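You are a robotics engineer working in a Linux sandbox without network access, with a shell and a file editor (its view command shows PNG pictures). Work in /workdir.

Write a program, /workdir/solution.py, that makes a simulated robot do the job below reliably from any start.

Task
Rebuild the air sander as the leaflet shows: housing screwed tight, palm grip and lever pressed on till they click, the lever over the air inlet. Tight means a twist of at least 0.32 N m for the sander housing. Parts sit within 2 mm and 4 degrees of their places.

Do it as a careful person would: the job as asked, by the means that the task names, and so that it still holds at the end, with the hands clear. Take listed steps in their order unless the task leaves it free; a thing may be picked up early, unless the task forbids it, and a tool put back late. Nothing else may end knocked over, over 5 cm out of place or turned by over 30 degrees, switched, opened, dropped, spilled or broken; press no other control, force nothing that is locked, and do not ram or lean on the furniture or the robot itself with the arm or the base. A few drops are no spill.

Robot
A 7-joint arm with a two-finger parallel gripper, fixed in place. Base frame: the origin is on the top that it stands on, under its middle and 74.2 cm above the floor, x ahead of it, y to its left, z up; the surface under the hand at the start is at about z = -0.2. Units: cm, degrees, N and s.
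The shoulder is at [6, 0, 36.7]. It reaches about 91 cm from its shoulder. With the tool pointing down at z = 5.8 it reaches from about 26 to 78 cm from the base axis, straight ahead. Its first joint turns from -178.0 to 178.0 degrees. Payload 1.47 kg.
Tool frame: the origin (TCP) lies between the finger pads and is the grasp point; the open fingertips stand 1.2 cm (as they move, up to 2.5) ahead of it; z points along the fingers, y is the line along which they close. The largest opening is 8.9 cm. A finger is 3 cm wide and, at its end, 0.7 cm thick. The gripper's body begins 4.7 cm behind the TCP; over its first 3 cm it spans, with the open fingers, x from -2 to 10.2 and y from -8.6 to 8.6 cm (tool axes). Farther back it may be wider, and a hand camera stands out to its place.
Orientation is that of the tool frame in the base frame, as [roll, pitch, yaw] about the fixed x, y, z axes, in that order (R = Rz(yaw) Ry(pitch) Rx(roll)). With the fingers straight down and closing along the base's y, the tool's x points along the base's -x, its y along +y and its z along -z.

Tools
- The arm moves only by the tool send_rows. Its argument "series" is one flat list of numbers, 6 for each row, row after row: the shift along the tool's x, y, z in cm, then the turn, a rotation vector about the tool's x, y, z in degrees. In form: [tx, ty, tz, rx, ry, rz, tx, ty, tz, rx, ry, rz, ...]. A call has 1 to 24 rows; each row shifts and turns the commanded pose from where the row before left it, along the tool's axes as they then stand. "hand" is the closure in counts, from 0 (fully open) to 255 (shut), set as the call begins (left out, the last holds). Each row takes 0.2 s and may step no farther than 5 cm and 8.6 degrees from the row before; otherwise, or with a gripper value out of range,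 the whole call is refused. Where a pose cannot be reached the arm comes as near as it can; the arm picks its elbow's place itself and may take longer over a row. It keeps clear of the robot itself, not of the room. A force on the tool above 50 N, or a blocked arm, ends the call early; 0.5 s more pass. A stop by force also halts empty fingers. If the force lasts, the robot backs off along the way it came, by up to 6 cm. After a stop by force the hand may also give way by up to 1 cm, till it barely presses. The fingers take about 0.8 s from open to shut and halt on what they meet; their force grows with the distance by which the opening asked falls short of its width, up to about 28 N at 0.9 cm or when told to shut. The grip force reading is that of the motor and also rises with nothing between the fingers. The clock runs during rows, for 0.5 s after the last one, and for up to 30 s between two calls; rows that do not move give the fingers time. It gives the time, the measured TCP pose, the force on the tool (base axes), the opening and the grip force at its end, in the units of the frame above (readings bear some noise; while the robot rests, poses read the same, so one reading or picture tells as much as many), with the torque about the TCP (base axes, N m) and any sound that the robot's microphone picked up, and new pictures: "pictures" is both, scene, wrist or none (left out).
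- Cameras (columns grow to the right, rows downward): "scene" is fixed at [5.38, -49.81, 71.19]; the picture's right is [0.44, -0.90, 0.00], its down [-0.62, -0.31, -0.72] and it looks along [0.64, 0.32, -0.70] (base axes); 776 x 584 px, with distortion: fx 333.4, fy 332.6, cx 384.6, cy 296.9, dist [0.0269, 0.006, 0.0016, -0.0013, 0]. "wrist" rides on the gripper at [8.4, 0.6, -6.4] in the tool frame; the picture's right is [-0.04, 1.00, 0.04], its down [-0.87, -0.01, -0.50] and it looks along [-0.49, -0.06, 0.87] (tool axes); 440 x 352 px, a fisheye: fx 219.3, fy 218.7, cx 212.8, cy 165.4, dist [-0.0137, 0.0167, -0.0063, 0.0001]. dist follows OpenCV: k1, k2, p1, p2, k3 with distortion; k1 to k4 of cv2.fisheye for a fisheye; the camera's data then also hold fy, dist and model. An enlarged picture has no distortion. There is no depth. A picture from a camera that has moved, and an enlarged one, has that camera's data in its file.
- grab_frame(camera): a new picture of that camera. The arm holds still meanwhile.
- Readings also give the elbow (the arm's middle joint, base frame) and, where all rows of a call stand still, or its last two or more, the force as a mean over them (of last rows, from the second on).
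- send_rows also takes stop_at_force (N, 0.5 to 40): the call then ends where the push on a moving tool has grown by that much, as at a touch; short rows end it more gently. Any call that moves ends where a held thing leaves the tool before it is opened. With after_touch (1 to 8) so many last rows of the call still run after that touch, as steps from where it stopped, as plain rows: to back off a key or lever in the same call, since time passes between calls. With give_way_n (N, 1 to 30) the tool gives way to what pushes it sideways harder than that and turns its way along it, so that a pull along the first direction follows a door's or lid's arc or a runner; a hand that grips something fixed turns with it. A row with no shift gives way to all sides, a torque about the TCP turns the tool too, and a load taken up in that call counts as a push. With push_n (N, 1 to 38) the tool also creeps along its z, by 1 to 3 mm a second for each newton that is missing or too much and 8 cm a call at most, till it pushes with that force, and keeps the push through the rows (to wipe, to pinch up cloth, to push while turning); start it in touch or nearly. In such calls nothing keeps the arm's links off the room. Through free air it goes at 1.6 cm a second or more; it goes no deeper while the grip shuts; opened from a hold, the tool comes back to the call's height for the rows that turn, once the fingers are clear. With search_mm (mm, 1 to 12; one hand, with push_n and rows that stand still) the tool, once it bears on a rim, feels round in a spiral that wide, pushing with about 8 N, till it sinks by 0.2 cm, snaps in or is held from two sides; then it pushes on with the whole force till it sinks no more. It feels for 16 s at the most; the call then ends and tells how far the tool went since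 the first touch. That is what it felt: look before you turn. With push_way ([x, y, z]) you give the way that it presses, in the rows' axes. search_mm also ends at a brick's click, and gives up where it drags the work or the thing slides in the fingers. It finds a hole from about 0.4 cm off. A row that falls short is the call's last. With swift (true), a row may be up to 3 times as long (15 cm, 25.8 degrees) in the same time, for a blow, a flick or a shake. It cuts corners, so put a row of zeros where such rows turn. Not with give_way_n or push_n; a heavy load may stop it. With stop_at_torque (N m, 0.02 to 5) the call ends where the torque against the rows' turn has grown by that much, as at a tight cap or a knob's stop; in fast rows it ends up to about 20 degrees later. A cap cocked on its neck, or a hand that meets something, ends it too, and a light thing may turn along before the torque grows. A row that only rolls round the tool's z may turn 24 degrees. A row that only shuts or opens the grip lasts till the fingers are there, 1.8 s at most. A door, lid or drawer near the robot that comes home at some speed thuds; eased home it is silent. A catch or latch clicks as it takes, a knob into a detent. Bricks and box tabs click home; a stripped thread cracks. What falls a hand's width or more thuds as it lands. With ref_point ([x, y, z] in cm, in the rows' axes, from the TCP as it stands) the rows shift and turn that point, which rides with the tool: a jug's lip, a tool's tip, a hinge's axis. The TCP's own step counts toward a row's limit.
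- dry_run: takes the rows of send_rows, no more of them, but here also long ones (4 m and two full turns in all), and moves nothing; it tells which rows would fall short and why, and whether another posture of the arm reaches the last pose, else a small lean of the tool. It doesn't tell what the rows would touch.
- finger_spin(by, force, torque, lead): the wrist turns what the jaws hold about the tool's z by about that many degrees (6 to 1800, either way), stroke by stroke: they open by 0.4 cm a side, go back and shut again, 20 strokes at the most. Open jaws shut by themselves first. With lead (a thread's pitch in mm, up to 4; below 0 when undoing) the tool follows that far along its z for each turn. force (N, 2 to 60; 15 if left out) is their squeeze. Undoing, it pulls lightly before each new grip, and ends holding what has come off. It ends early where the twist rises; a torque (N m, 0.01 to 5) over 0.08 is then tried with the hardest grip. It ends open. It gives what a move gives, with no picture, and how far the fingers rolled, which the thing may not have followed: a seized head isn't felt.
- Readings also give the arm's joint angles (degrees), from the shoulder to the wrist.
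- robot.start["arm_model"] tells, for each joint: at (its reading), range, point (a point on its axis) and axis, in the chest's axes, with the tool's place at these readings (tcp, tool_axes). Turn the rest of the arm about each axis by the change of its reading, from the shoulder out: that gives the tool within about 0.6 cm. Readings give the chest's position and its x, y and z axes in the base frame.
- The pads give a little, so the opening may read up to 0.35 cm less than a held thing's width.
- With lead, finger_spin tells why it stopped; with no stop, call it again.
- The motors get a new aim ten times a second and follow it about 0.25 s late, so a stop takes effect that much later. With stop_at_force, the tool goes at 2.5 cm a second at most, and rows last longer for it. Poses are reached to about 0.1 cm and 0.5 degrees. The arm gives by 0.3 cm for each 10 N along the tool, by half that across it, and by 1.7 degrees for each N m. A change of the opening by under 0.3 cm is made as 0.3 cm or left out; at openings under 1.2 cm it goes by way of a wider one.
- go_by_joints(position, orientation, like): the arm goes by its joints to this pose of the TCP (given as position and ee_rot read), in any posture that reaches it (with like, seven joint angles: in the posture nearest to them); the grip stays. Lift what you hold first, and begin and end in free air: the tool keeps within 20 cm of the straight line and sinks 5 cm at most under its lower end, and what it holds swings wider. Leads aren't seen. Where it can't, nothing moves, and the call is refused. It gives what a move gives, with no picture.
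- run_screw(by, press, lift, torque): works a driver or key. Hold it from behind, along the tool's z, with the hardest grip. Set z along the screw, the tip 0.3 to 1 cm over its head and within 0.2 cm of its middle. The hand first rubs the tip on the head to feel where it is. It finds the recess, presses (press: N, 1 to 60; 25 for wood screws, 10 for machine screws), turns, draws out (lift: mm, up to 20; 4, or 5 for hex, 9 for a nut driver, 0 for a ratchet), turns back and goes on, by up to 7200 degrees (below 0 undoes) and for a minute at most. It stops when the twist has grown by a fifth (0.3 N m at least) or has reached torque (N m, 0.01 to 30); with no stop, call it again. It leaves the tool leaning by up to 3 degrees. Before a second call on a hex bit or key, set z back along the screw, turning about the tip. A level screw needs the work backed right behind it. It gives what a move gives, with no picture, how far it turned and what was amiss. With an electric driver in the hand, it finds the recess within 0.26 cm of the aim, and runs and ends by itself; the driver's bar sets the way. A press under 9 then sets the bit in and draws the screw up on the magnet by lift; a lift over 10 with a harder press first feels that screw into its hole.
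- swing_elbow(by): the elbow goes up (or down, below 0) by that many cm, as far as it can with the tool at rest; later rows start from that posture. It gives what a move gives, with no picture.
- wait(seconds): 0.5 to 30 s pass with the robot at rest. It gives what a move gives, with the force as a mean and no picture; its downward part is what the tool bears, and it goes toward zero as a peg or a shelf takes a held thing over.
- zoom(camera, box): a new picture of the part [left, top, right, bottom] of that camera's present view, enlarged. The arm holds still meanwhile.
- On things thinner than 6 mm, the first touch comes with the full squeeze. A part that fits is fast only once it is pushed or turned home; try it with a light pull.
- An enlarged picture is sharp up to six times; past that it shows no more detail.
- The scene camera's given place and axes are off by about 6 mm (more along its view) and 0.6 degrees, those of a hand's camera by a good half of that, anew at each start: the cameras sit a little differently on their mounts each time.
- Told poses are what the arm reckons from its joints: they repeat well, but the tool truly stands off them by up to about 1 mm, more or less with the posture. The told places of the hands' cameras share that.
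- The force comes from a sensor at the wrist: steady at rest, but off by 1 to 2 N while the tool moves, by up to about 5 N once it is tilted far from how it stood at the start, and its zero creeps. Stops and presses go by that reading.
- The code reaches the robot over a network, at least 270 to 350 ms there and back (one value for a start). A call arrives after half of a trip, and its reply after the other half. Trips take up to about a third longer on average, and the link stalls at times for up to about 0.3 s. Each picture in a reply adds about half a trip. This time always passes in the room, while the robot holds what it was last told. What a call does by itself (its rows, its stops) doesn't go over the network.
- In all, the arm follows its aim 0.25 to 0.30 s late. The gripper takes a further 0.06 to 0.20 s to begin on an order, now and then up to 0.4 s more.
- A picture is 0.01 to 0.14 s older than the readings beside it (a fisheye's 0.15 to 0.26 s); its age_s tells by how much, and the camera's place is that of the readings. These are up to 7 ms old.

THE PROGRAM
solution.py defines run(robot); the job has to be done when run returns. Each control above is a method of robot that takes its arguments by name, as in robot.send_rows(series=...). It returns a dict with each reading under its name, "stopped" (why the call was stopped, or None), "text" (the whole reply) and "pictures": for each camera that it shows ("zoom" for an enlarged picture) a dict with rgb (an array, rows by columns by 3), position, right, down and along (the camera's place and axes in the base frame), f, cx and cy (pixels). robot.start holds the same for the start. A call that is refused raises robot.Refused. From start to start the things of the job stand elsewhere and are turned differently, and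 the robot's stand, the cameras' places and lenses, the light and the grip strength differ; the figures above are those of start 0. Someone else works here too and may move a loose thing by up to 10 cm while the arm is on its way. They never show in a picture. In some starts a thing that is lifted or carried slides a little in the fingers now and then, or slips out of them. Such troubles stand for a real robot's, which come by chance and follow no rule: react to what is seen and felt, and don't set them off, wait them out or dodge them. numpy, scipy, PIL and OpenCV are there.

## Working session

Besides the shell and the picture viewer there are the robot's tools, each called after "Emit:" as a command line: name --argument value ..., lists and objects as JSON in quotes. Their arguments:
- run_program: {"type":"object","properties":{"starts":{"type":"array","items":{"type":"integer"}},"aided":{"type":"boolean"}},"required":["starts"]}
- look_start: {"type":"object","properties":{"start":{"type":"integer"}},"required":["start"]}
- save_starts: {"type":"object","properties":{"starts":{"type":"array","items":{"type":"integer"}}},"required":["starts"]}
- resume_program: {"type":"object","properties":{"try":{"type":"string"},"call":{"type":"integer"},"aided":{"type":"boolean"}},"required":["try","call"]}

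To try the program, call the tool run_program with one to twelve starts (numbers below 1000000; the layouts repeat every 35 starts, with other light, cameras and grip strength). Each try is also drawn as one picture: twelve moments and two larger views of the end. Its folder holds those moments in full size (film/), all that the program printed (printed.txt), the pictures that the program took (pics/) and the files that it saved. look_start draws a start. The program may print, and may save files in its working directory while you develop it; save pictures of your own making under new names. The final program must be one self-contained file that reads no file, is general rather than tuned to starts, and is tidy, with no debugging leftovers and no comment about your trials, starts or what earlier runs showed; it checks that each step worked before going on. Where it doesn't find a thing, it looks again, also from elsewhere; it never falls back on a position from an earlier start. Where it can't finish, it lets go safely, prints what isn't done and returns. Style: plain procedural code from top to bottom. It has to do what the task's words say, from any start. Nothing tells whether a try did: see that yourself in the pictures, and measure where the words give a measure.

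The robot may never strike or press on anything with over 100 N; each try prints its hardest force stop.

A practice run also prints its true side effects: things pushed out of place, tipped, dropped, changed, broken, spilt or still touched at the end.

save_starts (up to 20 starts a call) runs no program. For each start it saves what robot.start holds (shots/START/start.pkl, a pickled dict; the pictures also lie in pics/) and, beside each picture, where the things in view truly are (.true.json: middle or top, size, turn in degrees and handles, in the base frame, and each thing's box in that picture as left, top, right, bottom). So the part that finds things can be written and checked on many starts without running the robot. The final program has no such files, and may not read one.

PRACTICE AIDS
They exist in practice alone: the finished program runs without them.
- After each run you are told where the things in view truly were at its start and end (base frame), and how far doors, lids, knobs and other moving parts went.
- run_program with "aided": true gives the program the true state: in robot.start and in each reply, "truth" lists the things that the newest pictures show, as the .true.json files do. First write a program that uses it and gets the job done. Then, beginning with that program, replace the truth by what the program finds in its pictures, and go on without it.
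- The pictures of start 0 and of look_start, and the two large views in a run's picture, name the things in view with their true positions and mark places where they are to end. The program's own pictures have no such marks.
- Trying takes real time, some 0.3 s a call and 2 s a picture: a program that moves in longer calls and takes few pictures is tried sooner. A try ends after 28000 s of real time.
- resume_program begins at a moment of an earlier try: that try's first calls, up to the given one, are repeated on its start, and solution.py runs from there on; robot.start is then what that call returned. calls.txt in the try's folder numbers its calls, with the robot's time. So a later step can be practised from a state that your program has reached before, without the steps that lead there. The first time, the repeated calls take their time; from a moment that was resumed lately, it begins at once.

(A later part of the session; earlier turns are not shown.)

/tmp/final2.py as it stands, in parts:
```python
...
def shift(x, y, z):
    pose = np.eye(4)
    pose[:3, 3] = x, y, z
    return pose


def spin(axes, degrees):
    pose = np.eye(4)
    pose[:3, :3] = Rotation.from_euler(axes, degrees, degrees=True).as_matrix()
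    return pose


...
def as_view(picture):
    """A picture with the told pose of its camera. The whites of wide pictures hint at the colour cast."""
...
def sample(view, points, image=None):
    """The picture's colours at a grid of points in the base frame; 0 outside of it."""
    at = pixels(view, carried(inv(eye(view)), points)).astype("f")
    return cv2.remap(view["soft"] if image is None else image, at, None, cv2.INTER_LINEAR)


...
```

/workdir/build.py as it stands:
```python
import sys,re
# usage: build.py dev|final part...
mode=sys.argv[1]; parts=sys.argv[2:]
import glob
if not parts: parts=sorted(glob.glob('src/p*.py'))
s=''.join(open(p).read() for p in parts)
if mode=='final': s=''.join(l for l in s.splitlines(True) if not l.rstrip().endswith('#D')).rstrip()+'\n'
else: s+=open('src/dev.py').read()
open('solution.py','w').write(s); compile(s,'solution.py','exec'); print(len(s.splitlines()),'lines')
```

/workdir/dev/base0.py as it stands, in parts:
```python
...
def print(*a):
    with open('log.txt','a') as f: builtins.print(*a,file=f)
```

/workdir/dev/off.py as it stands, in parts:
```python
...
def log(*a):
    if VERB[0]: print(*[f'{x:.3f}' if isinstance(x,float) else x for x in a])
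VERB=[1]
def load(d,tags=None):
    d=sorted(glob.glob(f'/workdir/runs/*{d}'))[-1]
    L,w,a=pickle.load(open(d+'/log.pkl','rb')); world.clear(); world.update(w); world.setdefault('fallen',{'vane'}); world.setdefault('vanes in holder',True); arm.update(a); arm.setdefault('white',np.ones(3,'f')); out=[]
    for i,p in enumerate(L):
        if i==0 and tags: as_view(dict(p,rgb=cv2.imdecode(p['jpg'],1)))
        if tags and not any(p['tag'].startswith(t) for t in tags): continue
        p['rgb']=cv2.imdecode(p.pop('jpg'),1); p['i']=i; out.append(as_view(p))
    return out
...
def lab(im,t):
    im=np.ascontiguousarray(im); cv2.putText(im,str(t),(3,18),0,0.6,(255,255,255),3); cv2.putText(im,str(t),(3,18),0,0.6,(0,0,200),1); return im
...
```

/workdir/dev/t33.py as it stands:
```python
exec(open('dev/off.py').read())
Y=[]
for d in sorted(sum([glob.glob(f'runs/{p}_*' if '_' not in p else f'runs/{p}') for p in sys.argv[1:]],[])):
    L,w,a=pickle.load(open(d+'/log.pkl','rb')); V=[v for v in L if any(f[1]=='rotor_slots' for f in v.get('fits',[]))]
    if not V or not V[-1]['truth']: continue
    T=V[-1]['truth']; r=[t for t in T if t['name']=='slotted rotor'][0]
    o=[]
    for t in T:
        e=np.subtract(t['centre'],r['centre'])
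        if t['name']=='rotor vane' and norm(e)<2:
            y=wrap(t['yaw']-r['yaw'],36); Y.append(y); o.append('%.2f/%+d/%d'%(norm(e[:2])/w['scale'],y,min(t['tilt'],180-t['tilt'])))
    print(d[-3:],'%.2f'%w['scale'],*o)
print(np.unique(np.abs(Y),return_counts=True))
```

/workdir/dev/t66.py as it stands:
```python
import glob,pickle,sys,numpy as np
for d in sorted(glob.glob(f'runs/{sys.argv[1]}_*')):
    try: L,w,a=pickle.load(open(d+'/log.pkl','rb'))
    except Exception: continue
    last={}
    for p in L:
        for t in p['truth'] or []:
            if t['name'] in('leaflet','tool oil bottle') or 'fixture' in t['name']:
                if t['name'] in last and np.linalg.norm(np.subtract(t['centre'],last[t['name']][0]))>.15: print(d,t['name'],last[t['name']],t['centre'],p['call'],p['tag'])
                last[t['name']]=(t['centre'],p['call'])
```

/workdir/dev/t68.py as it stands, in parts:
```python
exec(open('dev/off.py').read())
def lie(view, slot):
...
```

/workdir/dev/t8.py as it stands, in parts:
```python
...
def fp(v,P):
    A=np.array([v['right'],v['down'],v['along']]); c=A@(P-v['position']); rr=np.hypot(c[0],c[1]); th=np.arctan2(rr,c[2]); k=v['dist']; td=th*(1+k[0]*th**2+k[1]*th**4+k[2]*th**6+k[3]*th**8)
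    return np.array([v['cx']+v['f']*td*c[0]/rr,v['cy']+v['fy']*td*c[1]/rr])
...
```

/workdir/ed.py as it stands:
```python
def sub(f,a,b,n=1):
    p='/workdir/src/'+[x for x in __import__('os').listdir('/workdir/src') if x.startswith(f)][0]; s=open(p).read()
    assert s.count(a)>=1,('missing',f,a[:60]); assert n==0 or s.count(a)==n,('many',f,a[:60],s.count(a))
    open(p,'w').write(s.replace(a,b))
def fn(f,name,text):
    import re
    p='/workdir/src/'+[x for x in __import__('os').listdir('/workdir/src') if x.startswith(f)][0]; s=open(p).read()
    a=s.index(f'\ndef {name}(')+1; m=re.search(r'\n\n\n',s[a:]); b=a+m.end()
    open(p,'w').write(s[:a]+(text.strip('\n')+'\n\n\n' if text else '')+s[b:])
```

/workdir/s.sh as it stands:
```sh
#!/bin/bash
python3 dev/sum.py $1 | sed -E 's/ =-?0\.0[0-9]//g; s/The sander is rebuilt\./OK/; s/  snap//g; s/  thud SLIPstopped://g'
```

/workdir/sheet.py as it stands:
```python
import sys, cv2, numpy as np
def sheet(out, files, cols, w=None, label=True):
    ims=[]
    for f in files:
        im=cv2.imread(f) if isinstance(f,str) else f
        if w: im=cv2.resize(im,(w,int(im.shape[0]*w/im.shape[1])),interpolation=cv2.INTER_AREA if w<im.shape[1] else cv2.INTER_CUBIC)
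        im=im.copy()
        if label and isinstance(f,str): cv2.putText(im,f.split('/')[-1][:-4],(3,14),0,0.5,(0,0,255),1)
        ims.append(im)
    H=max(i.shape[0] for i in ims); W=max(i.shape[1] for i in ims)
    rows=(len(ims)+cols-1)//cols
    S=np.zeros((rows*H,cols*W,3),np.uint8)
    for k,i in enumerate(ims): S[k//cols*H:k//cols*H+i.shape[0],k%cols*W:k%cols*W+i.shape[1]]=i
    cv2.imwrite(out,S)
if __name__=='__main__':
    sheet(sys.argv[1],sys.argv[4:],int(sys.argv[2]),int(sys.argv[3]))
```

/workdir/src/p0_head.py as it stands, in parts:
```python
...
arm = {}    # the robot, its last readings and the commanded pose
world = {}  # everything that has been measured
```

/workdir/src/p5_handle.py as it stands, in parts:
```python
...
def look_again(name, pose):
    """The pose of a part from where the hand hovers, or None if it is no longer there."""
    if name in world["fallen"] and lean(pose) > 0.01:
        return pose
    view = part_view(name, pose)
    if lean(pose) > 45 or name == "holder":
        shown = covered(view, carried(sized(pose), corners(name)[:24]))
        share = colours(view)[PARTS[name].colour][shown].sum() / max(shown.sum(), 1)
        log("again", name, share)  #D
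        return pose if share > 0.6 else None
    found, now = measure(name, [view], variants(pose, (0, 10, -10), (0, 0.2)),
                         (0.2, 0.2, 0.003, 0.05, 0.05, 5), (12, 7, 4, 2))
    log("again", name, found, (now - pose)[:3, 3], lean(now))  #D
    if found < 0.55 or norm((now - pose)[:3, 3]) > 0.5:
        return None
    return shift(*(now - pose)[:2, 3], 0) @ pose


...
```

```bash
cd /workdir && head -c 1500 dev/t3.py; echo; echo ----; head -c 900 dev/t8.py; echo; cat > dev/t69.py <<'E'
exec(open('dev/off.py').read())
import json
VERB[0]=0
ims=[]; seen=set()
for d in sorted(glob.glob('runs/04[489]_*')+glob.glob('runs/04[0-3]_*'),reverse=True):
    n=int(d.split('start')[1])
    if n%35 in seen: continue
    try: L,w,a=pickle.load(open(d+'/log.pkl','rb'))
    except Exception: continue
    world.update(w); arm.update(a); best=None
    for p in L:
        if p.get('model')!='fisheye' or not p['truth']: continue
        T=[t for t in p['truth'] if t['name']=='leaflet']
        if not T: continue
        t=T[0]; s=np.subtract(t['centre'],p['position']); c=s@p['along']/norm(s)
        u=spin('z',t['yaw'])[:3,1]; u=u*np.sign(u@(np.array(t['centre'])-w['foot']))
        nrm=u*np.cos(np.radians(25))-np.array([0,0,1])*np.sin(np.radians(25))
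        q=min(c,0.9)**3*(s@nrm)/norm(s)**2
        if best is None or q>best[0]: best=(q,p,t,u)
    if best is None: continue
    seen.add(n%35); q,p,t,u=best
    v=as_view(dict(p,rgb=cv2.imdecode(p['jpg'],1)))
    up=u*np.sin(np.radians(25))+np.array([0,0,1])*np.cos(np.radians(25)); r=np.cross(u,[0,0,1])
    X,Y=np.meshgrid(np.linspace(-21,21,300),np.linspace(16,-16,228))
    g=np.array(t['centre'])+X[...,None]*r+Y[...,None]*up
    ims.append(lab(sample(v,g,v['rgb'])[:,:,::-1],n))
print(len(ims))
while len(ims)%6: ims.append(ims[0]*0)
cv2.imwrite('v/leaf.png',np.vstack([np.hstack(ims[i:i+6]) for i in range(0,len(ims),6)]))
E
python3 dev/t69.py
```

```text
import json, numpy as np
for s in range(35):
    T={(t['name'],tuple(t['centre'])):t for c in ('scene','wrist') for t in json.load(open(f'shots/{s}/pics/000_{c}.true.json'))['things']}
    o=[]
    for t in T.values():
        x,y,_=t['centre']; r=np.hypot(x-6,y); az=np.degrees(np.arctan2(y,x-6))
        if t['name'] in('leaflet','supply box'): continue
        if r>70.5 or r<25: o.append(f"{t['name'].replace('rotor vane','v').replace('sander ','').replace('throttle ','').replace(' end plate','')} {r:.0f}"+(f"/{(t['yaw']-az+180)%360-180:.0f}" if t['name'] in('vane holder','throttle lever','sander housing') else ''))
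    if o: print(s,', '.join(o))

----
import json, numpy as np
from scipy.optimize import least_squares
def fp(v,P):
    A=np.array([v['right'],v['down'],v['along']]); c=A@(P-v['position']); rr=np.hypot(c[0],c[1]); th=np.arctan2(rr,c[2]); k=v['dist']; td=th*(1+k[0]*th**2+k[1]*th**4+k[2]*th**6+k[3]*th**8)
    return np.array([v['cx']+v['f']*td*c[0]/rr,v['cy']+v['fy']*td*c[1]/rr])
V={n:json.load(open(f'runs/022_start11/pics/{n}_wrist.json')) for n in (599,602,606)}; O={599:(1040,0),602:(0,520),606:(520,520)}
for o in [{599:(1487,275),602:(80,605),606:(688,806)},{599:(1482,260),602:(98,601),606:(693,787)}]:
    r=least_squares(lambda P:np.concatenate([fp(V[n],P)-(np.array(u)-O[n])/1.182 for n,u in o.items()]),[13,-13,10.]); print(r.x.round(1),r.fun.round(1))
r=least_squares(lambda P:fp(V[599],np.r_[P,10])-(np.array((1223,303))-O[599])/1.182,[13,13.]); print(r.x)
r=least_squares(lambda P:fp(V[606],np.r_[P,0])-(np.array((672,690)
35
```

View /workdir/v/leaf.png

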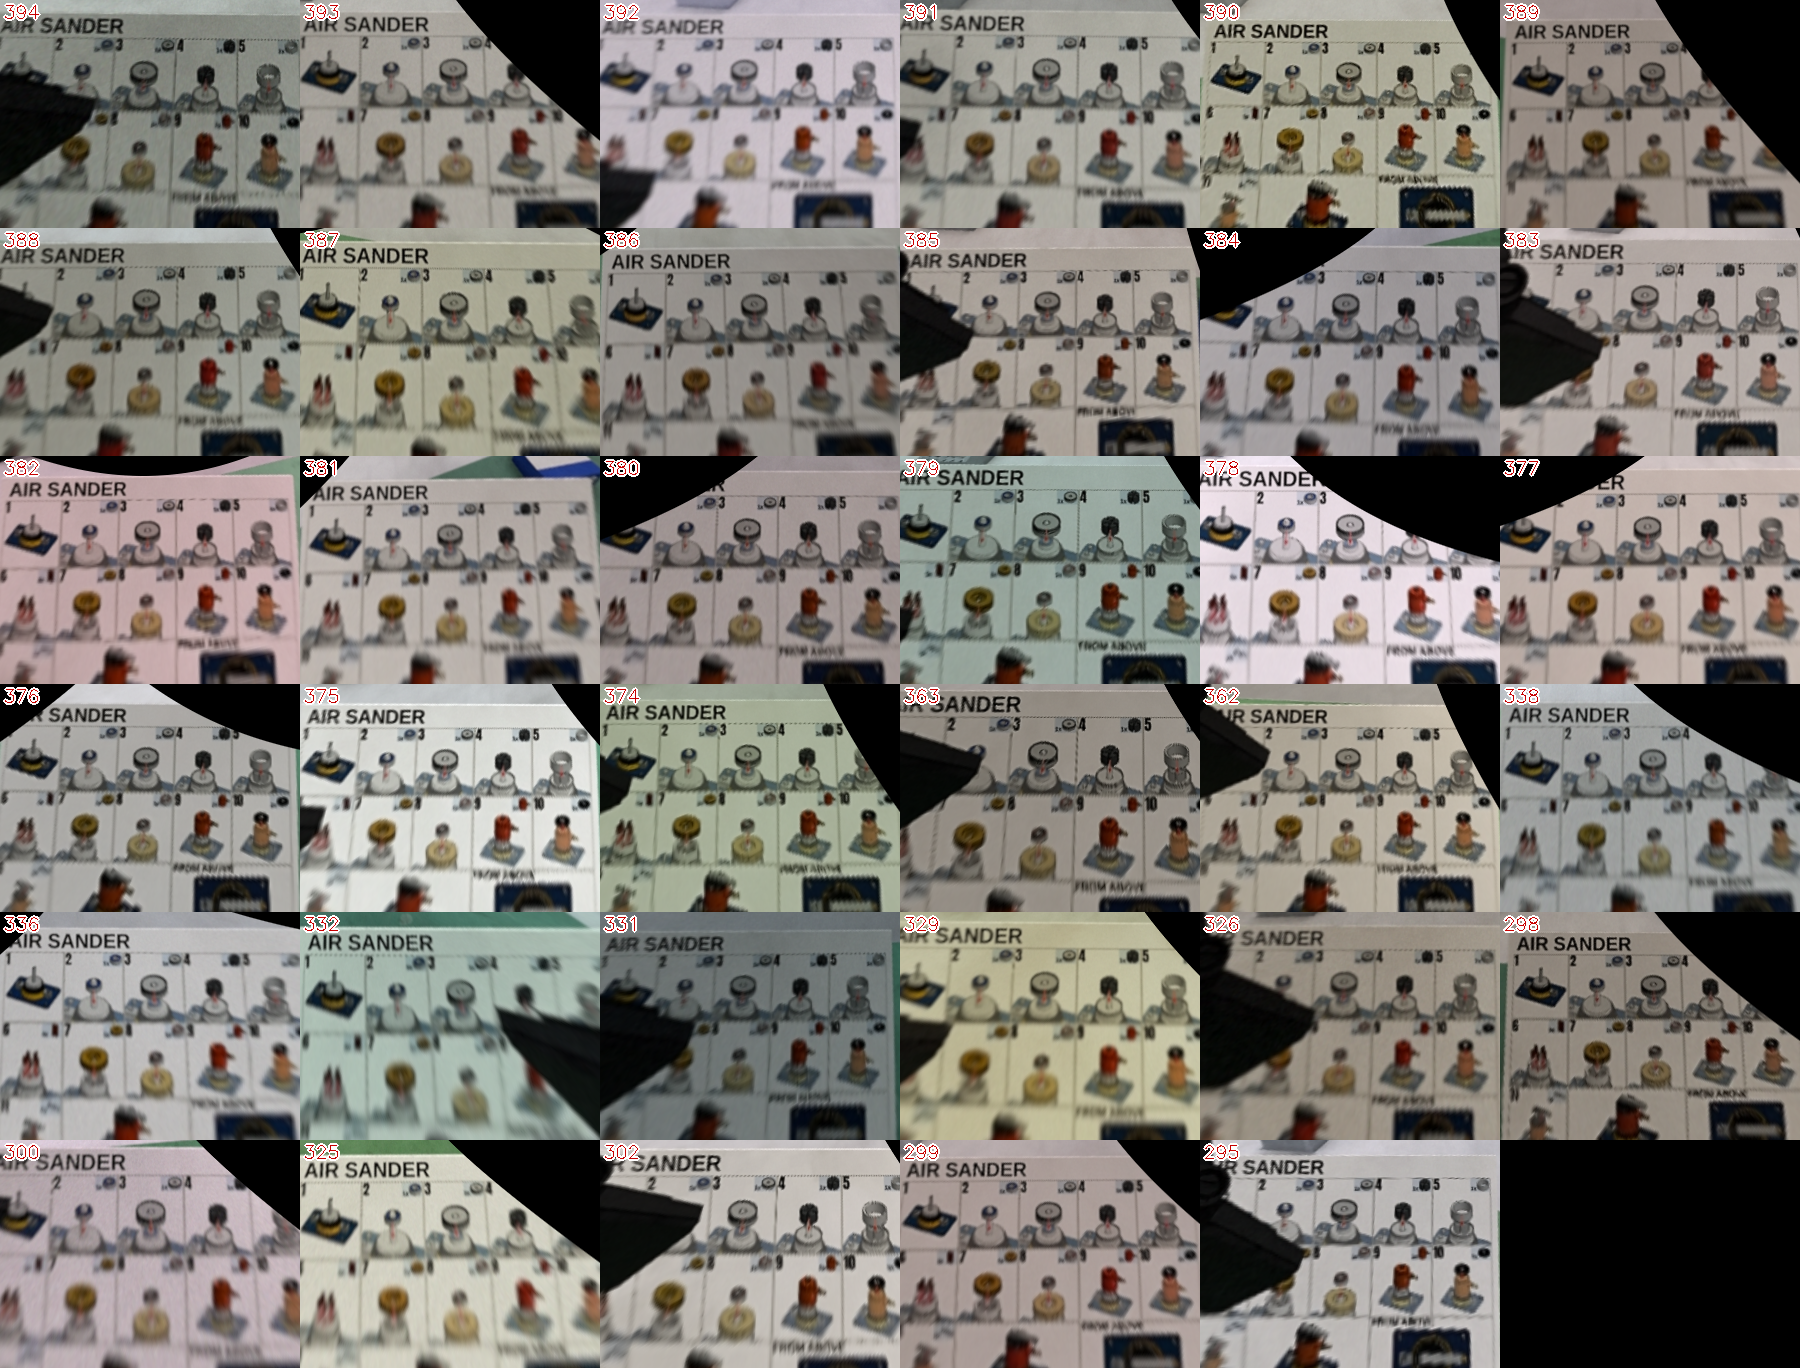

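```bash
cd /workdir && python3 build.py dev && cp -r src /tmp/src_ctx9a
```

```text
1921 lines
```

Emit:
run_program --starts '[407,408,409,410,411,412,413,414,415,416,417,418]' --aided true

```text
start 407: the program ran to its end; ended at 1346 s after 808 calls; force stops 0; side effects: none; picture: runs/058_start407/film.png
truly, at the start (base frame, cm): large bearing middle [29.5, 47.8, 0.3], turned -74.0 degrees; lower end plate middle [56.7, 46.0, 0.6], turned 36.0 degrees; slotted rotor middle [9.0, 24.5, 0.8], turned 116.0 degrees; motor cylinder middle [29.2, 21.9, 0.8], turned 126.0 degrees; upper end plate middle [52.4, 32.8, 0.5], turned -13.0 degrees; small bearing middle [31.9, 26.1, 0.3], turned 166.0 degrees; sander housing middle [43.0, 69.2, 1.9], turned -92.0 degrees; palm grip middle [42.8, 52.6, 0.5], turned -166.0 degrees; throttle lever middle [51.6, 57.2, 0.3], turned 1.0 degrees; leaflet middle [10.4, 64.7, 13.9], turned 48.0 degrees; tool oil bottle middle [-24.1, 32.7, 10.6], turned 80.0 degrees; vane holder middle [22.5, 34.4, 0.4], turned 60.0 degrees
truly, at the end (base frame, cm): sander housing middle [35.9, 46.5, 7.2], turned 65.0 degrees; palm grip middle [35.2, 45.0, 9.9], turned 177.0 degrees; throttle lever middle [35.8, 46.4, 11.1], turned 65.0 degrees; vane holder middle [22.4, 34.4, 0.4], turned 60.0 degrees; leaflet middle [10.4, 64.7, 13.9], turned 48.0 degrees
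The sander is rebuilt.

start 408: the program ran to its end; ended at 1305 s after 746 calls; force stops 0; side effects: none; picture: runs/058_start408/film.png
truly, at the start (base frame, cm): large bearing middle [35.0, 31.1, 0.0], turned 139.0 degrees; lower end plate middle [67.5, 24.7, 0.3], turned 117.0 degrees; slotted rotor middle [50.2, 20.2, 0.5], turned 68.0 degrees; motor cylinder middle [20.7, 43.2, 0.5], turned 88.0 degrees; rotor vane middle [24.8, 37.6, 0.9], turned 92.0 degrees; rotor vane middle [27.7, 37.7, 0.9], turned -95.0 degrees; rotor vane middle [30.5, 37.8, 0.9], turned 91.0 degrees; upper end plate middle [46.9, 35.9, 0.2], turned -43.0 degrees; small bearing middle [53.9, 36.3, 0.0], turned -70.0 degrees; sander housing middle [65.2, 5.7, 1.7], turned 118.0 degrees; palm grip middle [58.3, 16.1, 0.2], turned 100.0 degrees; throttle lever middle [73.3, 18.2, 0.1], turned 18.0 degrees
truly, at the end (base frame, cm): sander housing middle [51.6, 26.0, 6.9], turned -58.0 degrees; palm grip middle [50.7, 27.4, 9.5], turned 139.0 degrees; throttle lever middle [51.5, 26.1, 10.7], turned -59.0 degrees; vane holder middle [30.4, 37.8, 0.1], turned 2.0 degrees
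The sander is rebuilt.

start 409: the program ran to its end; ended at 1479 s after 834 calls; force stops 0; side effects: none; picture: runs/058_start409/film.png
truly, at the start (base frame, cm): large bearing middle [56.7, 13.5, -0.4], turned -89.0 degrees; lower end plate middle [65.6, 16.8, -0.1], turned 112.0 degrees; slotted rotor middle [46.9, 11.3, 0.1], turned -50.0 degrees; motor cylinder middle [62.7, 56.2, 0.1], turned 38.0 degrees; upper end plate middle [59.3, 32.0, -0.2], turned 85.0 degrees; small bearing middle [54.0, 20.2, -0.4], turned 172.0 degrees; sander housing middle [41.7, 36.8, 1.2], turned -3.0 degrees; palm grip middle [25.7, 1.5, -0.2], turned -118.0 degrees; throttle lever middle [54.6, 49.1, -0.4], turned 41.0 degrees; leaflet middle [27.3, 49.8, 12.1], turned 40.0 degrees; vane holder middle [29.5, 16.6, -0.3], turned 42.0 degrees
truly, at the end (base frame, cm): sander housing middle [48.7, 27.8, 6.4], turned 147.0 degrees; palm grip middle [50.1, 26.9, 9.1], turned -88.0 degrees; throttle lever middle [48.8, 27.7, 10.2], turned 147.0 degrees; vane holder middle [29.4, 16.6, -0.3], turned 42.0 degrees; leaflet middle [27.3, 49.8, 12.1], turned 40.0 degrees
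The sander is rebuilt.

start 410: the program ran to its end; ended at 1375 s after 767 calls; force stops 0; side effects: none; picture: runs/058_start410/film.png
truly, at the start (base frame, cm): large bearing middle [38.4, -13.1, -0.3], turned 62.0 degrees; lower end plate middle [61.6, -14.5, 0.0], turned -109.0 degrees; slotted rotor middle [32.5, 4.2, 0.2], turned 118.0 degrees; motor cylinder middle [24.2, 9.0, 0.2], turned -136.0 degrees; upper end plate middle [55.7, 13.4, -0.1], turned 170.0 degrees; small bearing middle [51.2, 11.0, -0.3], turned -85.0 degrees; sander housing middle [82.1, 12.9, 1.3], turned -34.0 degrees; palm grip middle [53.0, -8.3, -0.1], turned -78.0 degrees; throttle lever middle [71.2, 0.3, -0.3], turned 37.0 degrees; leaflet middle [60.6, 39.3, 11.9], turned -6.0 degrees; vane holder middle [38.0, 17.9, -0.2], turned 24.0 degrees
truly, at the end (base frame, cm): sander housing middle [57.9, 3.7, 6.5], turned -27.0 degrees; palm grip middle [56.5, 4.5, 9.1], turned -61.0 degrees; throttle lever middle [57.8, 3.8, 10.3], turned -27.0 degrees; vane holder middle [38.2, 18.0, -0.2], turned 24.0 degrees
The sander is rebuilt.

start 411: the program ran to its end; ended at 1317 s after 735 calls; force stops 0; side effects: none; picture: runs/058_start411/film.png
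truly, at the start (base frame, cm): large bearing middle [60.4, -16.2, -0.2], turned -129.0 degrees; lower end plate middle [63.2, -4.2, 0.1], turned -157.0 degrees; slotted rotor middle [70.5, -26.2, 0.3], turned -18.0 degrees; motor cylinder middle [48.0, 3.3, 0.3], turned 8.0 degrees; upper end plate middle [55.1, -22.9, 0.0], turned 132.0 degrees; small bearing middle [36.1, -3.6, -0.2], turned 144.0 degrees; sander housing middle [20.7, 1.4, 1.5], turned -56.0 degrees; palm grip middle [66.3, 20.8, 0.0], turned 85.0 degrees; throttle lever middle [30.6, -16.1, -0.1], turned 172.0 degrees
truly, at the end (base frame, cm): sander housing middle [49.0, -8.9, 6.8], turned 130.0 degrees; palm grip middle [50.1, -10.2, 9.4], turned 56.0 degrees; throttle lever middle [49.1, -9.0, 10.6], turned 130.0 degrees; leaflet middle [42.7, -41.8, 11.9], turned -172.0 degrees
The sander is rebuilt.

start 412: the program ran to its end; ended at 1284 s after 756 calls; force stops 0; side effects: none; picture: runs/058_start412/film.png
truly, at the start (base frame, cm): large bearing middle [26.4, 43.6, 0.2], turned 45.0 degrees; lower end plate middle [47.3, 20.6, 0.5], turned -90.0 degrees; slotted rotor middle [24.5, 19.4, 0.7], turned -168.0 degrees; motor cylinder middle [18.4, 44.5, 0.7], turned -68.0 degrees; rotor vane middle [44.3, 56.0, 1.1], turned 159.0 degrees; rotor vane middle [43.4, 53.3, 1.1], turned 163.0 degrees; rotor vane middle [42.6, 50.5, 1.1], turned -18.0 degrees; rotor vane middle [41.7, 47.8, 1.1], turned 163.0 degrees; rotor vane middle [40.9, 45.1, 1.1], turned 163.0 degrees; upper end plate middle [37.5, 7.6, 0.4], turned 32.0 degrees; small bearing middle [34.0, 43.2, 0.2], turned -54.0 degrees; sander housing middle [39.5, 34.8, 1.9], turned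 -177.0 degrees; palm grip middle [49.1, 48.5, 0.4], turned 13.0 degrees; throttle lever middle [21.5, 8.6, 0.3], turned -101.0 degrees; vane holder middle [42.6, 50.5, 0.3], turned -107.0 degrees
truly, at the end (base frame, cm): sander housing middle [30.5, 29.2, 7.1], turned -13.0 degrees; palm grip middle [28.9, 29.6, 9.7], turned 48.0 degrees; throttle lever middle [30.4, 29.3, 10.9], turned -13.0 degrees
The sander is rebuilt.

start 413: the program ran to its end; ended at 1349 s after 789 calls; force stops 0; side effects: none; picture: runs/058_start413/film.png
truly, at the start (base frame, cm): large bearing middle [39.0, 42.0, -0.2], turned -29.0 degrees; lower end plate middle [25.1, 13.1, 0.1], turned 144.0 degrees; slotted rotor middle [57.7, 13.5, 0.3], turned -140.0 degrees; motor cylinder middle [27.2, 39.9, 0.3], turned 126.0 degrees; upper end plate middle [32.4, 6.3, 0.0], turned 14.0 degrees; small bearing middle [51.8, 22.4, -0.2], turned -35.0 degrees; sander housing middle [59.2, 41.0, 1.5], turned 73.0 degrees; palm grip middle [76.9, 12.9, 0.0], turned 58.0 degrees; throttle lever middle [68.4, 28.4, -0.2], turned -25.0 degrees; vane holder middle [14.1, 33.4, -0.1], turned 5.0 degrees; leaflet middle [38.9, 63.8, 13.2], turned 2.0 degrees
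truly, at the end (base frame, cm): sander housing middle [40.7, 23.8, 6.8], turned -71.0 degrees; palm grip middle [40.1, 25.5, 9.5], turned 83.0 degrees; throttle lever middle [40.6, 24.0, 10.7], turned -71.0 degrees; vane holder middle [14.1, 33.4, -0.1], turned 5.0 degrees
The sander is rebuilt.

start 414: the program ran to its end; ended at 1725 s after 970 calls; force stops 0; side effects: none; picture: runs/058_start414/film.png
truly, at the start (base frame, cm): large bearing middle [64.9, 40.7, -0.2], turned 109.0 degrees; lower end plate middle [59.3, 36.5, 0.1], turned 168.0 degrees; slotted rotor middle [56.6, 23.3, 0.3], turned -55.0 degrees; motor cylinder middle [11.7, 26.1, 0.3], turned -78.0 degrees; upper end plate middle [48.8, 11.1, 0.0], turned 44.0 degrees; small bearing middle [50.7, 31.9, -0.2], turned -47.0 degrees; sander housing middle [29.9, 49.8, 1.5], turned 5.0 degrees; palm grip middle [39.3, 41.0, 0.0], turned -126.0 degrees; throttle lever middle [64.4, 47.9, -0.1], turned 36.0 degrees; leaflet middle [19.4, 65.8, 13.3], turned 39.0 degrees; vane holder middle [27.5, 32.6, -0.1], turned 51.0 degrees
truly, at the end (base frame, cm): sander housing middle [40.2, 34.1, 7.0], turned 107.0 degrees; palm grip middle [40.7, 32.5, 9.7], turned -148.0 degrees; throttle lever middle [40.3, 34.0, 10.9], turned 107.0 degrees; vane holder middle [27.7, 32.9, -0.1], turned 51.0 degrees
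The sander is rebuilt.

start 415: the program ran to its end; ended at 1242 s after 712 calls; force stops 0; side effects: none; picture: runs/058_start415/film.png
truly, at the start (base frame, cm): large bearing middle [24.0, -25.9, 0.4], turned 2.0 degrees; lower end plate middle [29.2, -65.7, 0.7], turned 72.0 degrees; slotted rotor middle [18.6, -45.5, 0.9], turned -71.0 degrees; motor cylinder middle [31.5, -17.3, 0.9], turned 43.0 degrees; rotor vane middle [50.6, -54.7, 1.2], turned 73.0 degrees; rotor vane middle [47.9, -53.8, 1.2], turned -107.0 degrees; rotor vane middle [45.2, -53.0, 1.2], turned 73.0 degrees; upper end plate middle [56.9, -35.1, 0.6], turned -115.0 degrees; small bearing middle [12.9, -44.0, 0.4], turned 26.0 degrees; sander housing middle [1.4, -34.3, 2.0], turned 152.0 degrees; palm grip middle [47.0, -28.4, 0.6], turned 162.0 degrees; throttle lever middle [-7.1, -28.9, 0.5], turned 152.0 degrees
truly, at the end (base frame, cm): sander housing middle [23.1, -39.6, 7.2], turned -88.0 degrees; palm grip middle [23.0, -37.9, 9.8], turned 125.0 degrees; throttle lever middle [23.1, -39.4, 10.9], turned -87.0 degrees
The sander is rebuilt.

start 416: the program ran to its end; ended at 1440 s after 830 calls; force stops 0; side effects: none; picture: runs/058_start416/film.png
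truly, at the start (base frame, cm): large bearing middle [43.2, -18.1, 0.1], turned 3.0 degrees; lower end plate middle [66.7, 35.3, 0.5], turned -88.0 degrees; slotted rotor middle [28.8, 13.5, 0.6], turned -142.0 degrees; motor cylinder middle [65.3, -1.3, 0.7], turned 31.0 degrees; upper end plate middle [45.4, 6.8, 0.3], turned 47.0 degrees; small bearing middle [87.1, 7.3, 0.1], turned 114.0 degrees; sander housing middle [21.2, 3.9, 1.8], turned 179.0 degrees; palm grip middle [54.9, 28.5, 0.3], turned -153.0 degrees; throttle lever middle [51.7, -6.3, 0.2], turned -109.0 degrees; supply box middle [53.2, -48.4, 3.1], turned -144.0 degrees
truly, at the end (base frame, cm): sander housing middle [57.1, 13.8, 7.0], turned 41.0 degrees; palm grip middle [55.8, 12.7, 9.6], turned -169.0 degrees; throttle lever middle [57.0, 13.7, 10.7], turned 41.0 degrees
The sander is rebuilt.

start 417: the program ran to its end; ended at 1410 s after 801 calls; force stops 0; side effects: none; picture: runs/058_start417/film.png
truly, at the start (base frame, cm): large bearing middle [52.0, 17.3, 0.3], turned -34.0 degrees; lower end plate middle [38.2, 9.0, 0.6], turned -82.0 degrees; slotted rotor middle [30.9, 4.0, 0.8], turned 31.0 degrees; motor cylinder middle [32.8, 20.1, 0.8], turned -59.0 degrees; rotor vane middle [18.8, 8.9, 1.2], turned 164.0 degrees; rotor vane middle [19.4, 11.8, 1.2], turned -11.0 degrees; upper end plate middle [47.0, 36.9, 0.5], turned -33.0 degrees; small bearing middle [59.8, 22.8, 0.3], turned 118.0 degrees; sander housing middle [28.7, 35.4, 2.0], turned -124.0 degrees; palm grip middle [41.0, 54.7, 0.5], turned 91.0 degrees; throttle lever middle [44.7, 47.1, 0.4], turned 45.0 degrees; leaflet middle [6.6, 43.9, 12.4], turned 34.0 degrees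; vane holder middle [20.0, 14.8, 0.4], turned 79.0 degrees
truly, at the end (base frame, cm): sander housing middle [40.7, 27.3, 7.5], turned -97.0 degrees; palm grip middle [40.9, 29.0, 10.3], turned 76.0 degrees; throttle lever middle [40.7, 27.5, 11.5], turned -97.0 degrees; vane holder middle [21.7, 15.9, 0.4], turned 80.0 degrees
The sander is rebuilt.

start 418: the program ran to its end; ended at 1259 s after 758 calls; force stops 0; side effects: none; picture: runs/058_start418/film.png
truly, at the start (base frame, cm): large bearing middle [15.5, 43.4, 0.3], turned -40.0 degrees; lower end plate middle [54.1, 17.9, 0.7], turned 158.0 degrees; slotted rotor middle [31.7, 1.9, 0.8], turned 7.0 degrees; motor cylinder middle [49.7, 58.2, 0.9], turned -83.0 degrees; rotor vane middle [11.9, 27.0, 1.2], turned -71.0 degrees; rotor vane middle [14.7, 28.0, 1.2], turned -73.0 degrees; rotor vane middle [17.5, 28.9, 1.2], turned -71.0 degrees; rotor vane middle [20.3, 29.9, 1.2], turned -71.0 degrees; rotor vane middle [23.1, 30.9, 1.2], turned -73.0 degrees; upper end plate middle [32.3, 57.3, 0.5], turned 89.0 degrees; small bearing middle [39.1, 27.9, 0.3], turned -129.0 degrees; sander housing middle [64.0, 46.8, 2.0], turned -86.0 degrees; palm grip middle [28.0, 18.4, 0.5], turned -55.0 degrees; throttle lever middle [58.4, 54.0, 0.4], turned 49.0 degrees; vane holder middle [17.5, 28.9, 0.4], turned 19.0 degrees; leaflet middle [12.1, 61.8, 13.3], turned 52.0 degrees
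truly, at the end (base frame, cm): sander housing middle [40.0, 35.7, 7.5], turned -41.0 degrees; palm grip middle [38.7, 36.9, 10.2], turned -50.0 degrees; throttle lever middle [39.9, 35.8, 11.4], turned -41.0 degrees; vane holder middle [17.5, 28.9, 0.4], turned 19.0 degrees
The sander is rebuilt.
```

```bash
cd /workdir && ./s.sh 058; python3 dev/t33.py 058; python3 dev/t68.py 058; python3 dev/t66.py 058 | tail -5; grep -h -A0 "^slots" runs/058_*/log.txt | awk '{print $NF}' | sort -n | tail -8 | tr '\n' ' '
```

```text
407 L22 OK |LB mv13 i|LEP i|R mv10 i|C i|V i i i i i|UEP i|SB i|H mv65 tip i 0.450|PG i|L mv12 feel 10.830 i|E
408 L23 OK |LB i|LEP i|R i|C i|V i i i i i|UEP feel 8.310 i|SB i|H mv1 tip i 0.470|PG i|L feel 10.900 i|E
409 L24 OK |LB i|LEP i|R i|C mv30 i|V i i i SLIP#389 lost i mv0 i|UEP i|SB i|H tip i 0.470|PG mv13 i|L i|E mv4
410 L25 OK |LB i|LEP i|R i|C mv11 i|V i i i++ i i cam|UEP feel 8.260 i|SB i|H tip i 0.440|PG i|L feel 10.850 i|E
411 L26 OK |LB i|LEP i|R feel 8.500 i|C i|V i i i i i|UEP feel 8.270 i|SB i SLIP#499|H mv31 tip i 0.450|PG i|L feel 10.870 i|E
412 L27 OK |LB i SLIP#126|LEP i|R feel 8.530 i|C i|V s s s s s s i i i i i|UEP i|SB i|H tip i 0.490|PG i|L mv51 feel 10.830 i|E
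413 L28 OK |LB i|LEP mv10 i|R i|C i|V i i i i i|UEP i|SB i|H mv2 tip i 0.460|PG mv10 i|L i|E
414 L29 OK |LB mv10 SLIP#116 lost i|LEP i|R i|C mv10 gone mv10 gone mv10 gone mv10 gone mv20 gone mv10 gone mv31 gone mv90 gone mv20 gone mv31 i|V i i SLIP#502 lost i i i|UEP i|SB i|H tip i 0.450|PG mv20 i|L mv10 i|E
415 L30 OK |LB i|LEP i|R i|C i|V i+ i i i i|UEP i|SB i SLIP#501|H tip i 0.470|PG i|L feel 10.940 i|E
416 L31 OK |LB i|LEP i|R SLIP#192 lost i|C i|V i i i mv10 i i|UEP feel 8.280 i|SB mv40 i|H mv54 high tip i 0.440|PG i SLIP#749|L i|E mv14
417 L32 OK |LB i|LEP i|R i|C i|V i mv120 i i i i cam|UEP i|SB i|H mv4 tip i 0.450|PG i|L feel 10.860 i|E mv53
418 L33 OK |LB i|LEP i|R i|C mv10 i|V i i i i i|UEP i|SB i|H tip i 0.440|PG i|L mv10 feel 10.860 i|E
407 1.03 1.17/+0/0 1.22/+0/0 1.17/+0/0 1.07/+0/0 0.99/+1/0
408 1.02 1.12/+1/0 1.06/+1/0 1.20/+1/0 1.08/+2/0 1.12/+1/0
409 1.02 1.12/+0/0 1.12/+1/0 1.06/+1/0 1.20/+2/0 1.09/+1/0
410 1.02 1.19/-1/0 1.20/-2/0 1.06/+0/0 1.20/-2/0 1.12/-1/0
411 1.04 1.04/+0/0 1.10/+2/0 1.16/+2/0 1.16/+3/0 1.13/+3/0
412 1.03 1.08/+1/0 1.09/+1/0 1.10/+0/0 1.09/+0/0 1.09/+0/0
413 1.04 1.09/-1/0 1.21/-2/0 1.04/-1/0 1.03/-2/0 1.05/+3/0
414 1.06 1.15/+1/0 1.17/+1/0 1.10/+1/0 1.13/+0/0 1.15/+2/0
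415 1.01 1.11/+1/0 1.16/+0/0 1.10/+0/0 1.13/+0/0 1.04/+0/0
416 1.01 1.07/+2/0 0.98/-1/0 1.22/+0/0 1.10/+0/0 1.20/+0/0
417 1.07 1.16/-2/0 1.06/-1/0 1.05/-1/0 1.23/-2/0 1.09/-1/0
418 1.06 1.13/+2/0 1.13/+0/0 1.14/-1/0 1.02/+0/0 1.07/+0/0
(array([0., 1., 2., 3.]), array([21, 23, 13,  3]))
110 -0.2069431933729792 0.5571591633761304 [0.384 0.984 1.4   1.589] -0.0015196390079292208 0.3246122540458811 0.4847504010861314
[[411.0, -4.0, -2.8], [413.0, -4.0, -3.4]]
0.093 0.093 0.097 0.112 0.113 0.121 0.182 0.204 
```

```bash
cd /workdir && awk '/===== cylinder/,/===== vanes/' runs/058_start414/log.txt | grep -E "again|^fit|move|pic" | head -34 | cut -c1-150; echo; grep -n -B22 -A8 "EV high" runs/058_start416/log.txt | cut -c1-170
```

```text
#259 pic 47 zoom cylinder
#260 pic 48 zoom cylinder
#263 pic 49 zoom cylinder
fit cylinder 0.765 0.861 0.356 -0.031 TRUE err [-0.1  0.9  1.2] yaw -6 tilt 0
move cylinder cost 10.784 opening 7.036
#267 pic 50 zoom cylinder
again cylinder 0.542 [ 0.014  0.026 -0.   ] 0.001
#271 pic 51 zoom cylinder
#272 pic 52 zoom cylinder
#275 pic 53 zoom cylinder
fit cylinder 0.785 0.855 0.367 -0.058 TRUE err [-0.2  0.8  0.9] yaw -9 tilt 0
move cylinder cost 10.723 opening 7.036
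#279 pic 54 zoom cylinder
again cylinder 0.469 [ 0.026  0.031 -0.   ] 0.000
#284 pic 55 zoom cylinder
#285 pic 56 zoom cylinder
#288 pic 57 zoom cylinder
fit cylinder 0.771 0.861 0.351 -0.068 TRUE err [-0.4  0.6  0.8] yaw -0 tilt 0
move cylinder cost 10.817 opening 7.036
#292 pic 58 zoom cylinder
again cylinder 0.521 [ 0.048  0.057 -0.   ] 0.003
#296 pic 59 zoom cylinder
#299 pic 60 zoom cylinder
fit cylinder 0.798 0.845 0.784 -0.057 TRUE err [-0.1  1.1  1.1] yaw -8 tilt 0
fit cylinder 0.243 0.199 70.414 -0.593 TRUE err [-7.   4.7  9.4] yaw 22 tilt 0
move cylinder cost 10.990 opening 7.036
#303 pic 61 zoom cylinder
again cylinder 0.521 [ 0.002 -0.01  -0.   ] 0.001
#307 pic 62 zoom cylinder
#310 pic 63 zoom cylinder
fit cylinder 0.774 0.839 1.026 -0.087 TRUE err [-0.2  0.9  0.9] yaw -2 tilt 0
fit cylinder 0.234 0.200 93.733 -0.371 TRUE err [-8.4  5.8 10.3] yaw -25 tilt 0
move cylinder cost 20.256 opening 7.036
#314 pic 64 zoom cylinder

825-travel [27.867  0.839 23.711] ends [4.642 5.226] gap 2.000 via 0
826-#583 958.8 go_b [27.89, 0.82, 23.73] F [0.2, 0.1, -0.6] Tz 0.000 w 8.880 [ -5 -32  -1 160   8  67 -66] 
827-#584 960.1 wait [27.88, 0.82, 23.71] F [0.1, 0.2, -0.5] Tz 0.000 w 8.880  
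828-#585 pic 95 zoom housing
829-fit housing 0.959 0.921 90.000 -0.000 TRUE err [-0.1 -1.6  0.3] yaw 1 tilt 90
830-fit housing 0.850 0.845 90.000 -0.000 TRUE err [30.1 -1.6  0.3] yaw -179 tilt 90
831-fit housing 0.465 0.103 0.248 -0.019 TRUE err [-1.8  3.1 17.9] yaw -3 tilt 90
832-move housing cost 54.152 opening 8.066
833-#586 963.4 send [27.88, 0.82, 23.71] F [0.3, 0.0, -0.4] Tz -0.010 w 8.090 {'hand': 23} 
834-travel [23.055  2.606  8.284] ends [5.208 1.25 ] gap 1.050 via 0
835-#587 965.7 go_b [23.1, 2.58, 8.3] F [0.1, 0.0, -0.4] Tz -0.020 w 8.090 [  -4   -2   -1  172   37   32 -128] 
836-#588 967.0 wait [23.1, 2.59, 8.3] F [0.2, 0.2, -0.2] Tz 0.000 w 8.090  
837-#589 pic 96 zoom housing
838-again housing 0.978
839-#590 968.7 send [23.05, 2.61, 7.37] F [0.1, -0.1, -0.4] Tz -0.030 w 8.090  
840-#591 971.5 send [22.96, 2.65, 3.79] F [0.2, 0.1, -0.1] Tz 0.000 w 8.090 {'stop_at_force': 4} 
841-#592 973.8 send [22.97, 2.66, 3.8] F [0.4, 0.1, 0.0] Tz 0.000 w 5.430 {'hand': 255} 
842-#593 975.5 send [23.02, 2.61, 4.99] F [-0.1, 0.1, -1.0] Tz -0.020 w 5.430  
843-#594 977.7 send [23.02, 2.59, 8.28] F [0.0, 0.4, -1.5] Tz -0.010 w 5.430 {'stop_at_force': 10} 
844-travel [38.124  5.65   8.3  ] ends [1.272 9.545] gap 1.072 via 0
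845-#595 979.9 go_b [38.21, 5.64, 8.28] F [-0.2, 0.2, -0.8] Tz -0.010 w 5.430 [  -1   16    1  144   33   39 -116] 
846-#596 982.5 send [38.28, 5.57, 6.66] F [-0.5, 0.4, 8.0] Tz -0.020 w 4.120 {'stop_at_force': 3} stopped in row 9: TOUCH
847:EV high
848-#597 985.4 send [38.38, 5.5, 6.8] F [0.1, 0.3, -0.2] Tz 0.000 w 5.290 {'hand': 102} 
849-#598 987.2 send [39.12, 3.99, 12.7] F [0.1, 0.0, -0.4] Tz -0.010 w 5.290  
850-#599 989.0 send [39.13, 4.02, 12.67] F [0.0, 0.0, -0.2] Tz -0.020 w 8.880 {'hand': 0} 
851-travel [34.254  1.494 23.625] ends [5.473 1.796] gap 1.596 via 0
852-#600 991.1 go_b [34.24, 1.51, 23.59] F [-0.2, 0.0, -0.3] Tz -0.020 w 8.880 [ -6 -38   0 168  23  43 -79] 
853-#601 992.4 wait [34.28, 1.51, 23.6] F [0.1, 0.1, -0.6] Tz -0.010 w 8.880  
854-#602 pic 97 zoom housing
855-travel [40.674  7.519 24.386] ends [ 1.817 10.855] gap 1.617 via 0
```

```bash
cd /workdir && for f in runs/0{3[5-9],4*,58}_*/log.txt; do grep -H -E "^again .*\[" $f; done | sed -E 's#runs/##; s#/log.txt:again##; s/_start/:/; s/ (plate|bearing|grip)/_\1/' | awk '$3<0.66' | sort -k3 -n | tr -d '[]' | awk '{printf "%s %s %s %.2f; ",$1,$2,$3,sqrt($4*$4+$5*$5)}'; echo; cat dev/show.py | head -30
```

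```text
036:268 small_bearing 0.000 0.00; 041:302 large_bearing 0.000 0.00; 041:321 lower_plate 0.000 0.20; 048:362 cylinder 0.000 0.00; 049:393 large_bearing 0.000 0.00; 042:311 upper_plate 0.008 0.00; 048:378 upper_plate 0.008 0.02; 043:320 lower_plate 0.010 0.04; 048:377 lower_plate 0.010 0.18; 036:266 rotor 0.011 0.17; 036:270 lower_plate 0.021 0.03; 048:376 lower_plate 0.021 0.22; 046:354 housing 0.024 0.31; 041:299 rotor 0.028 0.14; 042:312 rotor 0.034 0.16; 042:300 rotor 0.039 0.17; 035:250 upper_plate 0.042 0.20; 041:318 rotor 0.045 0.28; 046:359 housing 0.214 0.72; 058:414 cylinder 0.375 0.13; 058:414 cylinder 0.417 0.07; 058:414 cylinder 0.448 0.08; 058:414 cylinder 0.469 0.04; 058:414 cylinder 0.510 0.05; 043:322 vane 0.514 0.09; 058:414 cylinder 0.521 0.01; 058:414 cylinder 0.521 0.07; 058:414 cylinder 0.521 0.11; 058:414 cylinder 0.542 0.03; 035:253 lever 0.552 0.04; 058:414 cylinder 0.573 0.07; 042:316 cylinder 0.583 0.04; 042:319 vane 0.583 0.06; 044:344 cylinder 0.583 0.09; 043:322 vane 0.611 0.28; 043:331 housing 0.613 0.01; 036:275 vane 0.653 0.03; 
exec(open('dev/off.py').read())
# show.py start sel [cols width]; sel: a-b,c or fit:<caller> or name:<part>
L=load('start'+sys.argv[1]); sel=sys.argv[2]; ims=[]
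if ':' in sel:
    k,w=sel.split(':'); V=[v for v in L if any(f[{'name':0,'fit':1}[k]]==w for f in v.get('fits',[]))]
else:
    V=[]
    for s in sel.split(','):
        if s.startswith('last'): V+=L[-int(s[4:]):]
        else: a=[int(x) for x in s.split('-')]; V+=L[a[0]:a[-1]+1]
for v in V:
    im=bgr(v)
    for n,who,g,f,P in v.get('fits',[]):
        v['rgb']=im[:,:,::-1]; im=drawfit(v,n,P)
    ims.append(lab(im,f"{v['i']} {v['tag']} "+' '.join(f"{f[3]:.2f}" for f in v.get('fits',[]))))
sheet('v/a.png',ims,int(sys.argv[3]) if len(sys.argv)>3 else 5,int(sys.argv[4]) if len(sys.argv)>4 else 320)
```

```bash
cd /workdir && python3 - <<'E'
from ed import *
sub('p5','''    if found < 0.55 or norm((now - pose)[:3, 3]) > 0.5:
        return None
    return shift(*(now - pose)[:2, 3], 0) @ pose''','''    away = (now - pose)[:2, 3]
    return shift(*away, 0) @ pose if norm(away) < 0.5 and found > 0.3 + 0.5 * norm(away) else None''')
E
F=$(ls runs/0{3[5-9],4*,58}_*/log.txt)
echo inhand; grep -H "^in hand" $F | sed -E 's#runs/##; s#/log.txt:in hand##; s/_start/:/; s/ (plate|bearing|grip)/_\1/' | sort -k3 -n | head -24 | awk '{printf "%s %s %s; ",$1,$2,$3}'; echo
for k in slots inlet; do echo $k; grep -H "^$k" $F | sed -E "s#runs/##; s#/log.txt:$k##; s/_start/:/" | sort -k2 -n | head -8 | awk '{printf "%s %s; ",$1,$2}'; echo; done
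echo fine; grep -H "^fine" $F | awk '{print $NF}' | sort -n | head -5 | tr '\n' ' '; echo; echo share; grep -H -E "^again [a-z ]+ [0-9.]+$" $F | sed -E 's#runs/##; s#/log.txt:again##; s/_start/:/; s/ (plate|bearing|grip)/_\1/' | sort -k3 -n | head -24 | awk '{printf "%s %s %s; ",$1,$2,$3}'; echo; awk '/===== vanes/,/===== upper/' runs/058_start412/log.txt | grep -E "^spot|^fit|^vanes" | head -24 | cut -c1-120
```

```text
inhand
043:298 lower_plate 0.177; 044:347 cylinder 0.277; 035:262 lever 0.385; 043:322 cylinder 0.388; 035:262 lever 0.396; 035:262 lever 0.406; 041:307 lever 0.458; 043:326 lever 0.467; 035:262 lever 0.468; 035:253 lever 0.519; 035:253 lever 0.520; 036:288 lever 0.520; 049:392 lever 0.528; 035:250 lever 0.539; 041:307 lever 0.539; 044:341 cylinder 0.551; 049:391 lever 0.551; 036:270 lever 0.561; 049:387 cylinder 0.561; 058:416 cylinder 0.561; 044:348 rotor 0.564; 035:246 cylinder 0.571; 043:336 lower_plate 0.571; 036:271 cylinder 0.572; 
slots
043:336 0.677; 043:336 0.703; 043:338 0.716; 041:304 0.723; 035:261 0.729; 036:275 0.735; 043:338 0.735; 036:275 0.742; 
inlet
042:333 0.916; 058:411 0.924; 049:384 0.930; 044:344 0.951; 058:414 0.951; 035:253 0.965; 048:381 0.965; 035:252 0.972; 
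fine
0.702 0.747 0.751 0.766 0.773 
share
044:350 housing 0.653; 041:318 housing 0.665; 036:275 housing 0.669; 044:347 housing 0.671; 035:256 housing 0.675; 042:315 housing 0.678; 035:246 housing 0.683; 043:326 housing 0.683; 041:295 housing 0.685; 036:271 housing 0.686; 042:300 housing 0.686; 041:299 housing 0.689; 042:316 housing 0.691; 044:341 housing 0.693; 044:345 housing 0.693; 036:268 housing 0.694; 043:338 housing 0.694; 035:252 housing 0.701; 041:293 housing 0.701; 041:312 housing 0.717; 041:321 housing 0.720; 042:311 housing 0.726; 041:325 housing 0.732; 041:302 housing 0.740; 
spot holder 0.255 [39.952 31.539  0.306] 0.000
fit holder 0.317 0.034 0.106 0.001 TRUE err [  -7.9 -182.1    0.1] yaw 16 tilt 0
spot holder 0.242 [39.702 32.539  0.306] 0.000
spot holder 0.331 [42.702 32.789  0.306] 0.000
spot holder 0.328 [42.702 32.539  0.306] 0.000
spot holder 0.251 [34.952  6.289  0.306] 0.000
spot holder 0.150 [26.452 27.789  0.306] 0.000
spot holder 0.326 [41.952 32.039  0.306] 0.000
spot holder 0.549 [42.452 50.539  0.306] 0.000
fit holder 0.558 0.995 0.475 -0.051 TRUE err [ 0.9 -1.   0.2] yaw -1 tilt 0
vanes 5
spot holder 0.535 [42.436 50.399  0.306] 0.000
fit holder 0.547 0.988 0.542 -0.061 TRUE err [ 0.7 -1.1  0.2] yaw -1 tilt 0
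vanes 4
spot holder 0.521 [42.667 50.395  0.306] 0.000
fit holder 0.530 0.927 0.326 -0.043 TRUE err [ 0.7 -0.9  0. ] yaw -1 tilt 0
vanes 3
spot holder 0.506 [42.424 50.411  0.306] 0.000
fit holder 0.518 0.968 0.405 -0.046 TRUE err [ 0.6 -1.2  0.1] yaw 0 tilt 0
vanes 2
spot holder 0.493 [42.411 50.38   0.306] 0.000
fit holder 0.506 0.987 0.621 -0.063 TRUE err [ 0.5 -1.5  0.3] yaw 0 tilt 0
vanes 1
```

```bash
cd /workdir && python3 - <<'E'
from ed import *
sub('p5','return pose if share > 0.6 else None','return pose if share > 0.5 else None')
E
python3 build.py dev
```

```text
1920 lines
```

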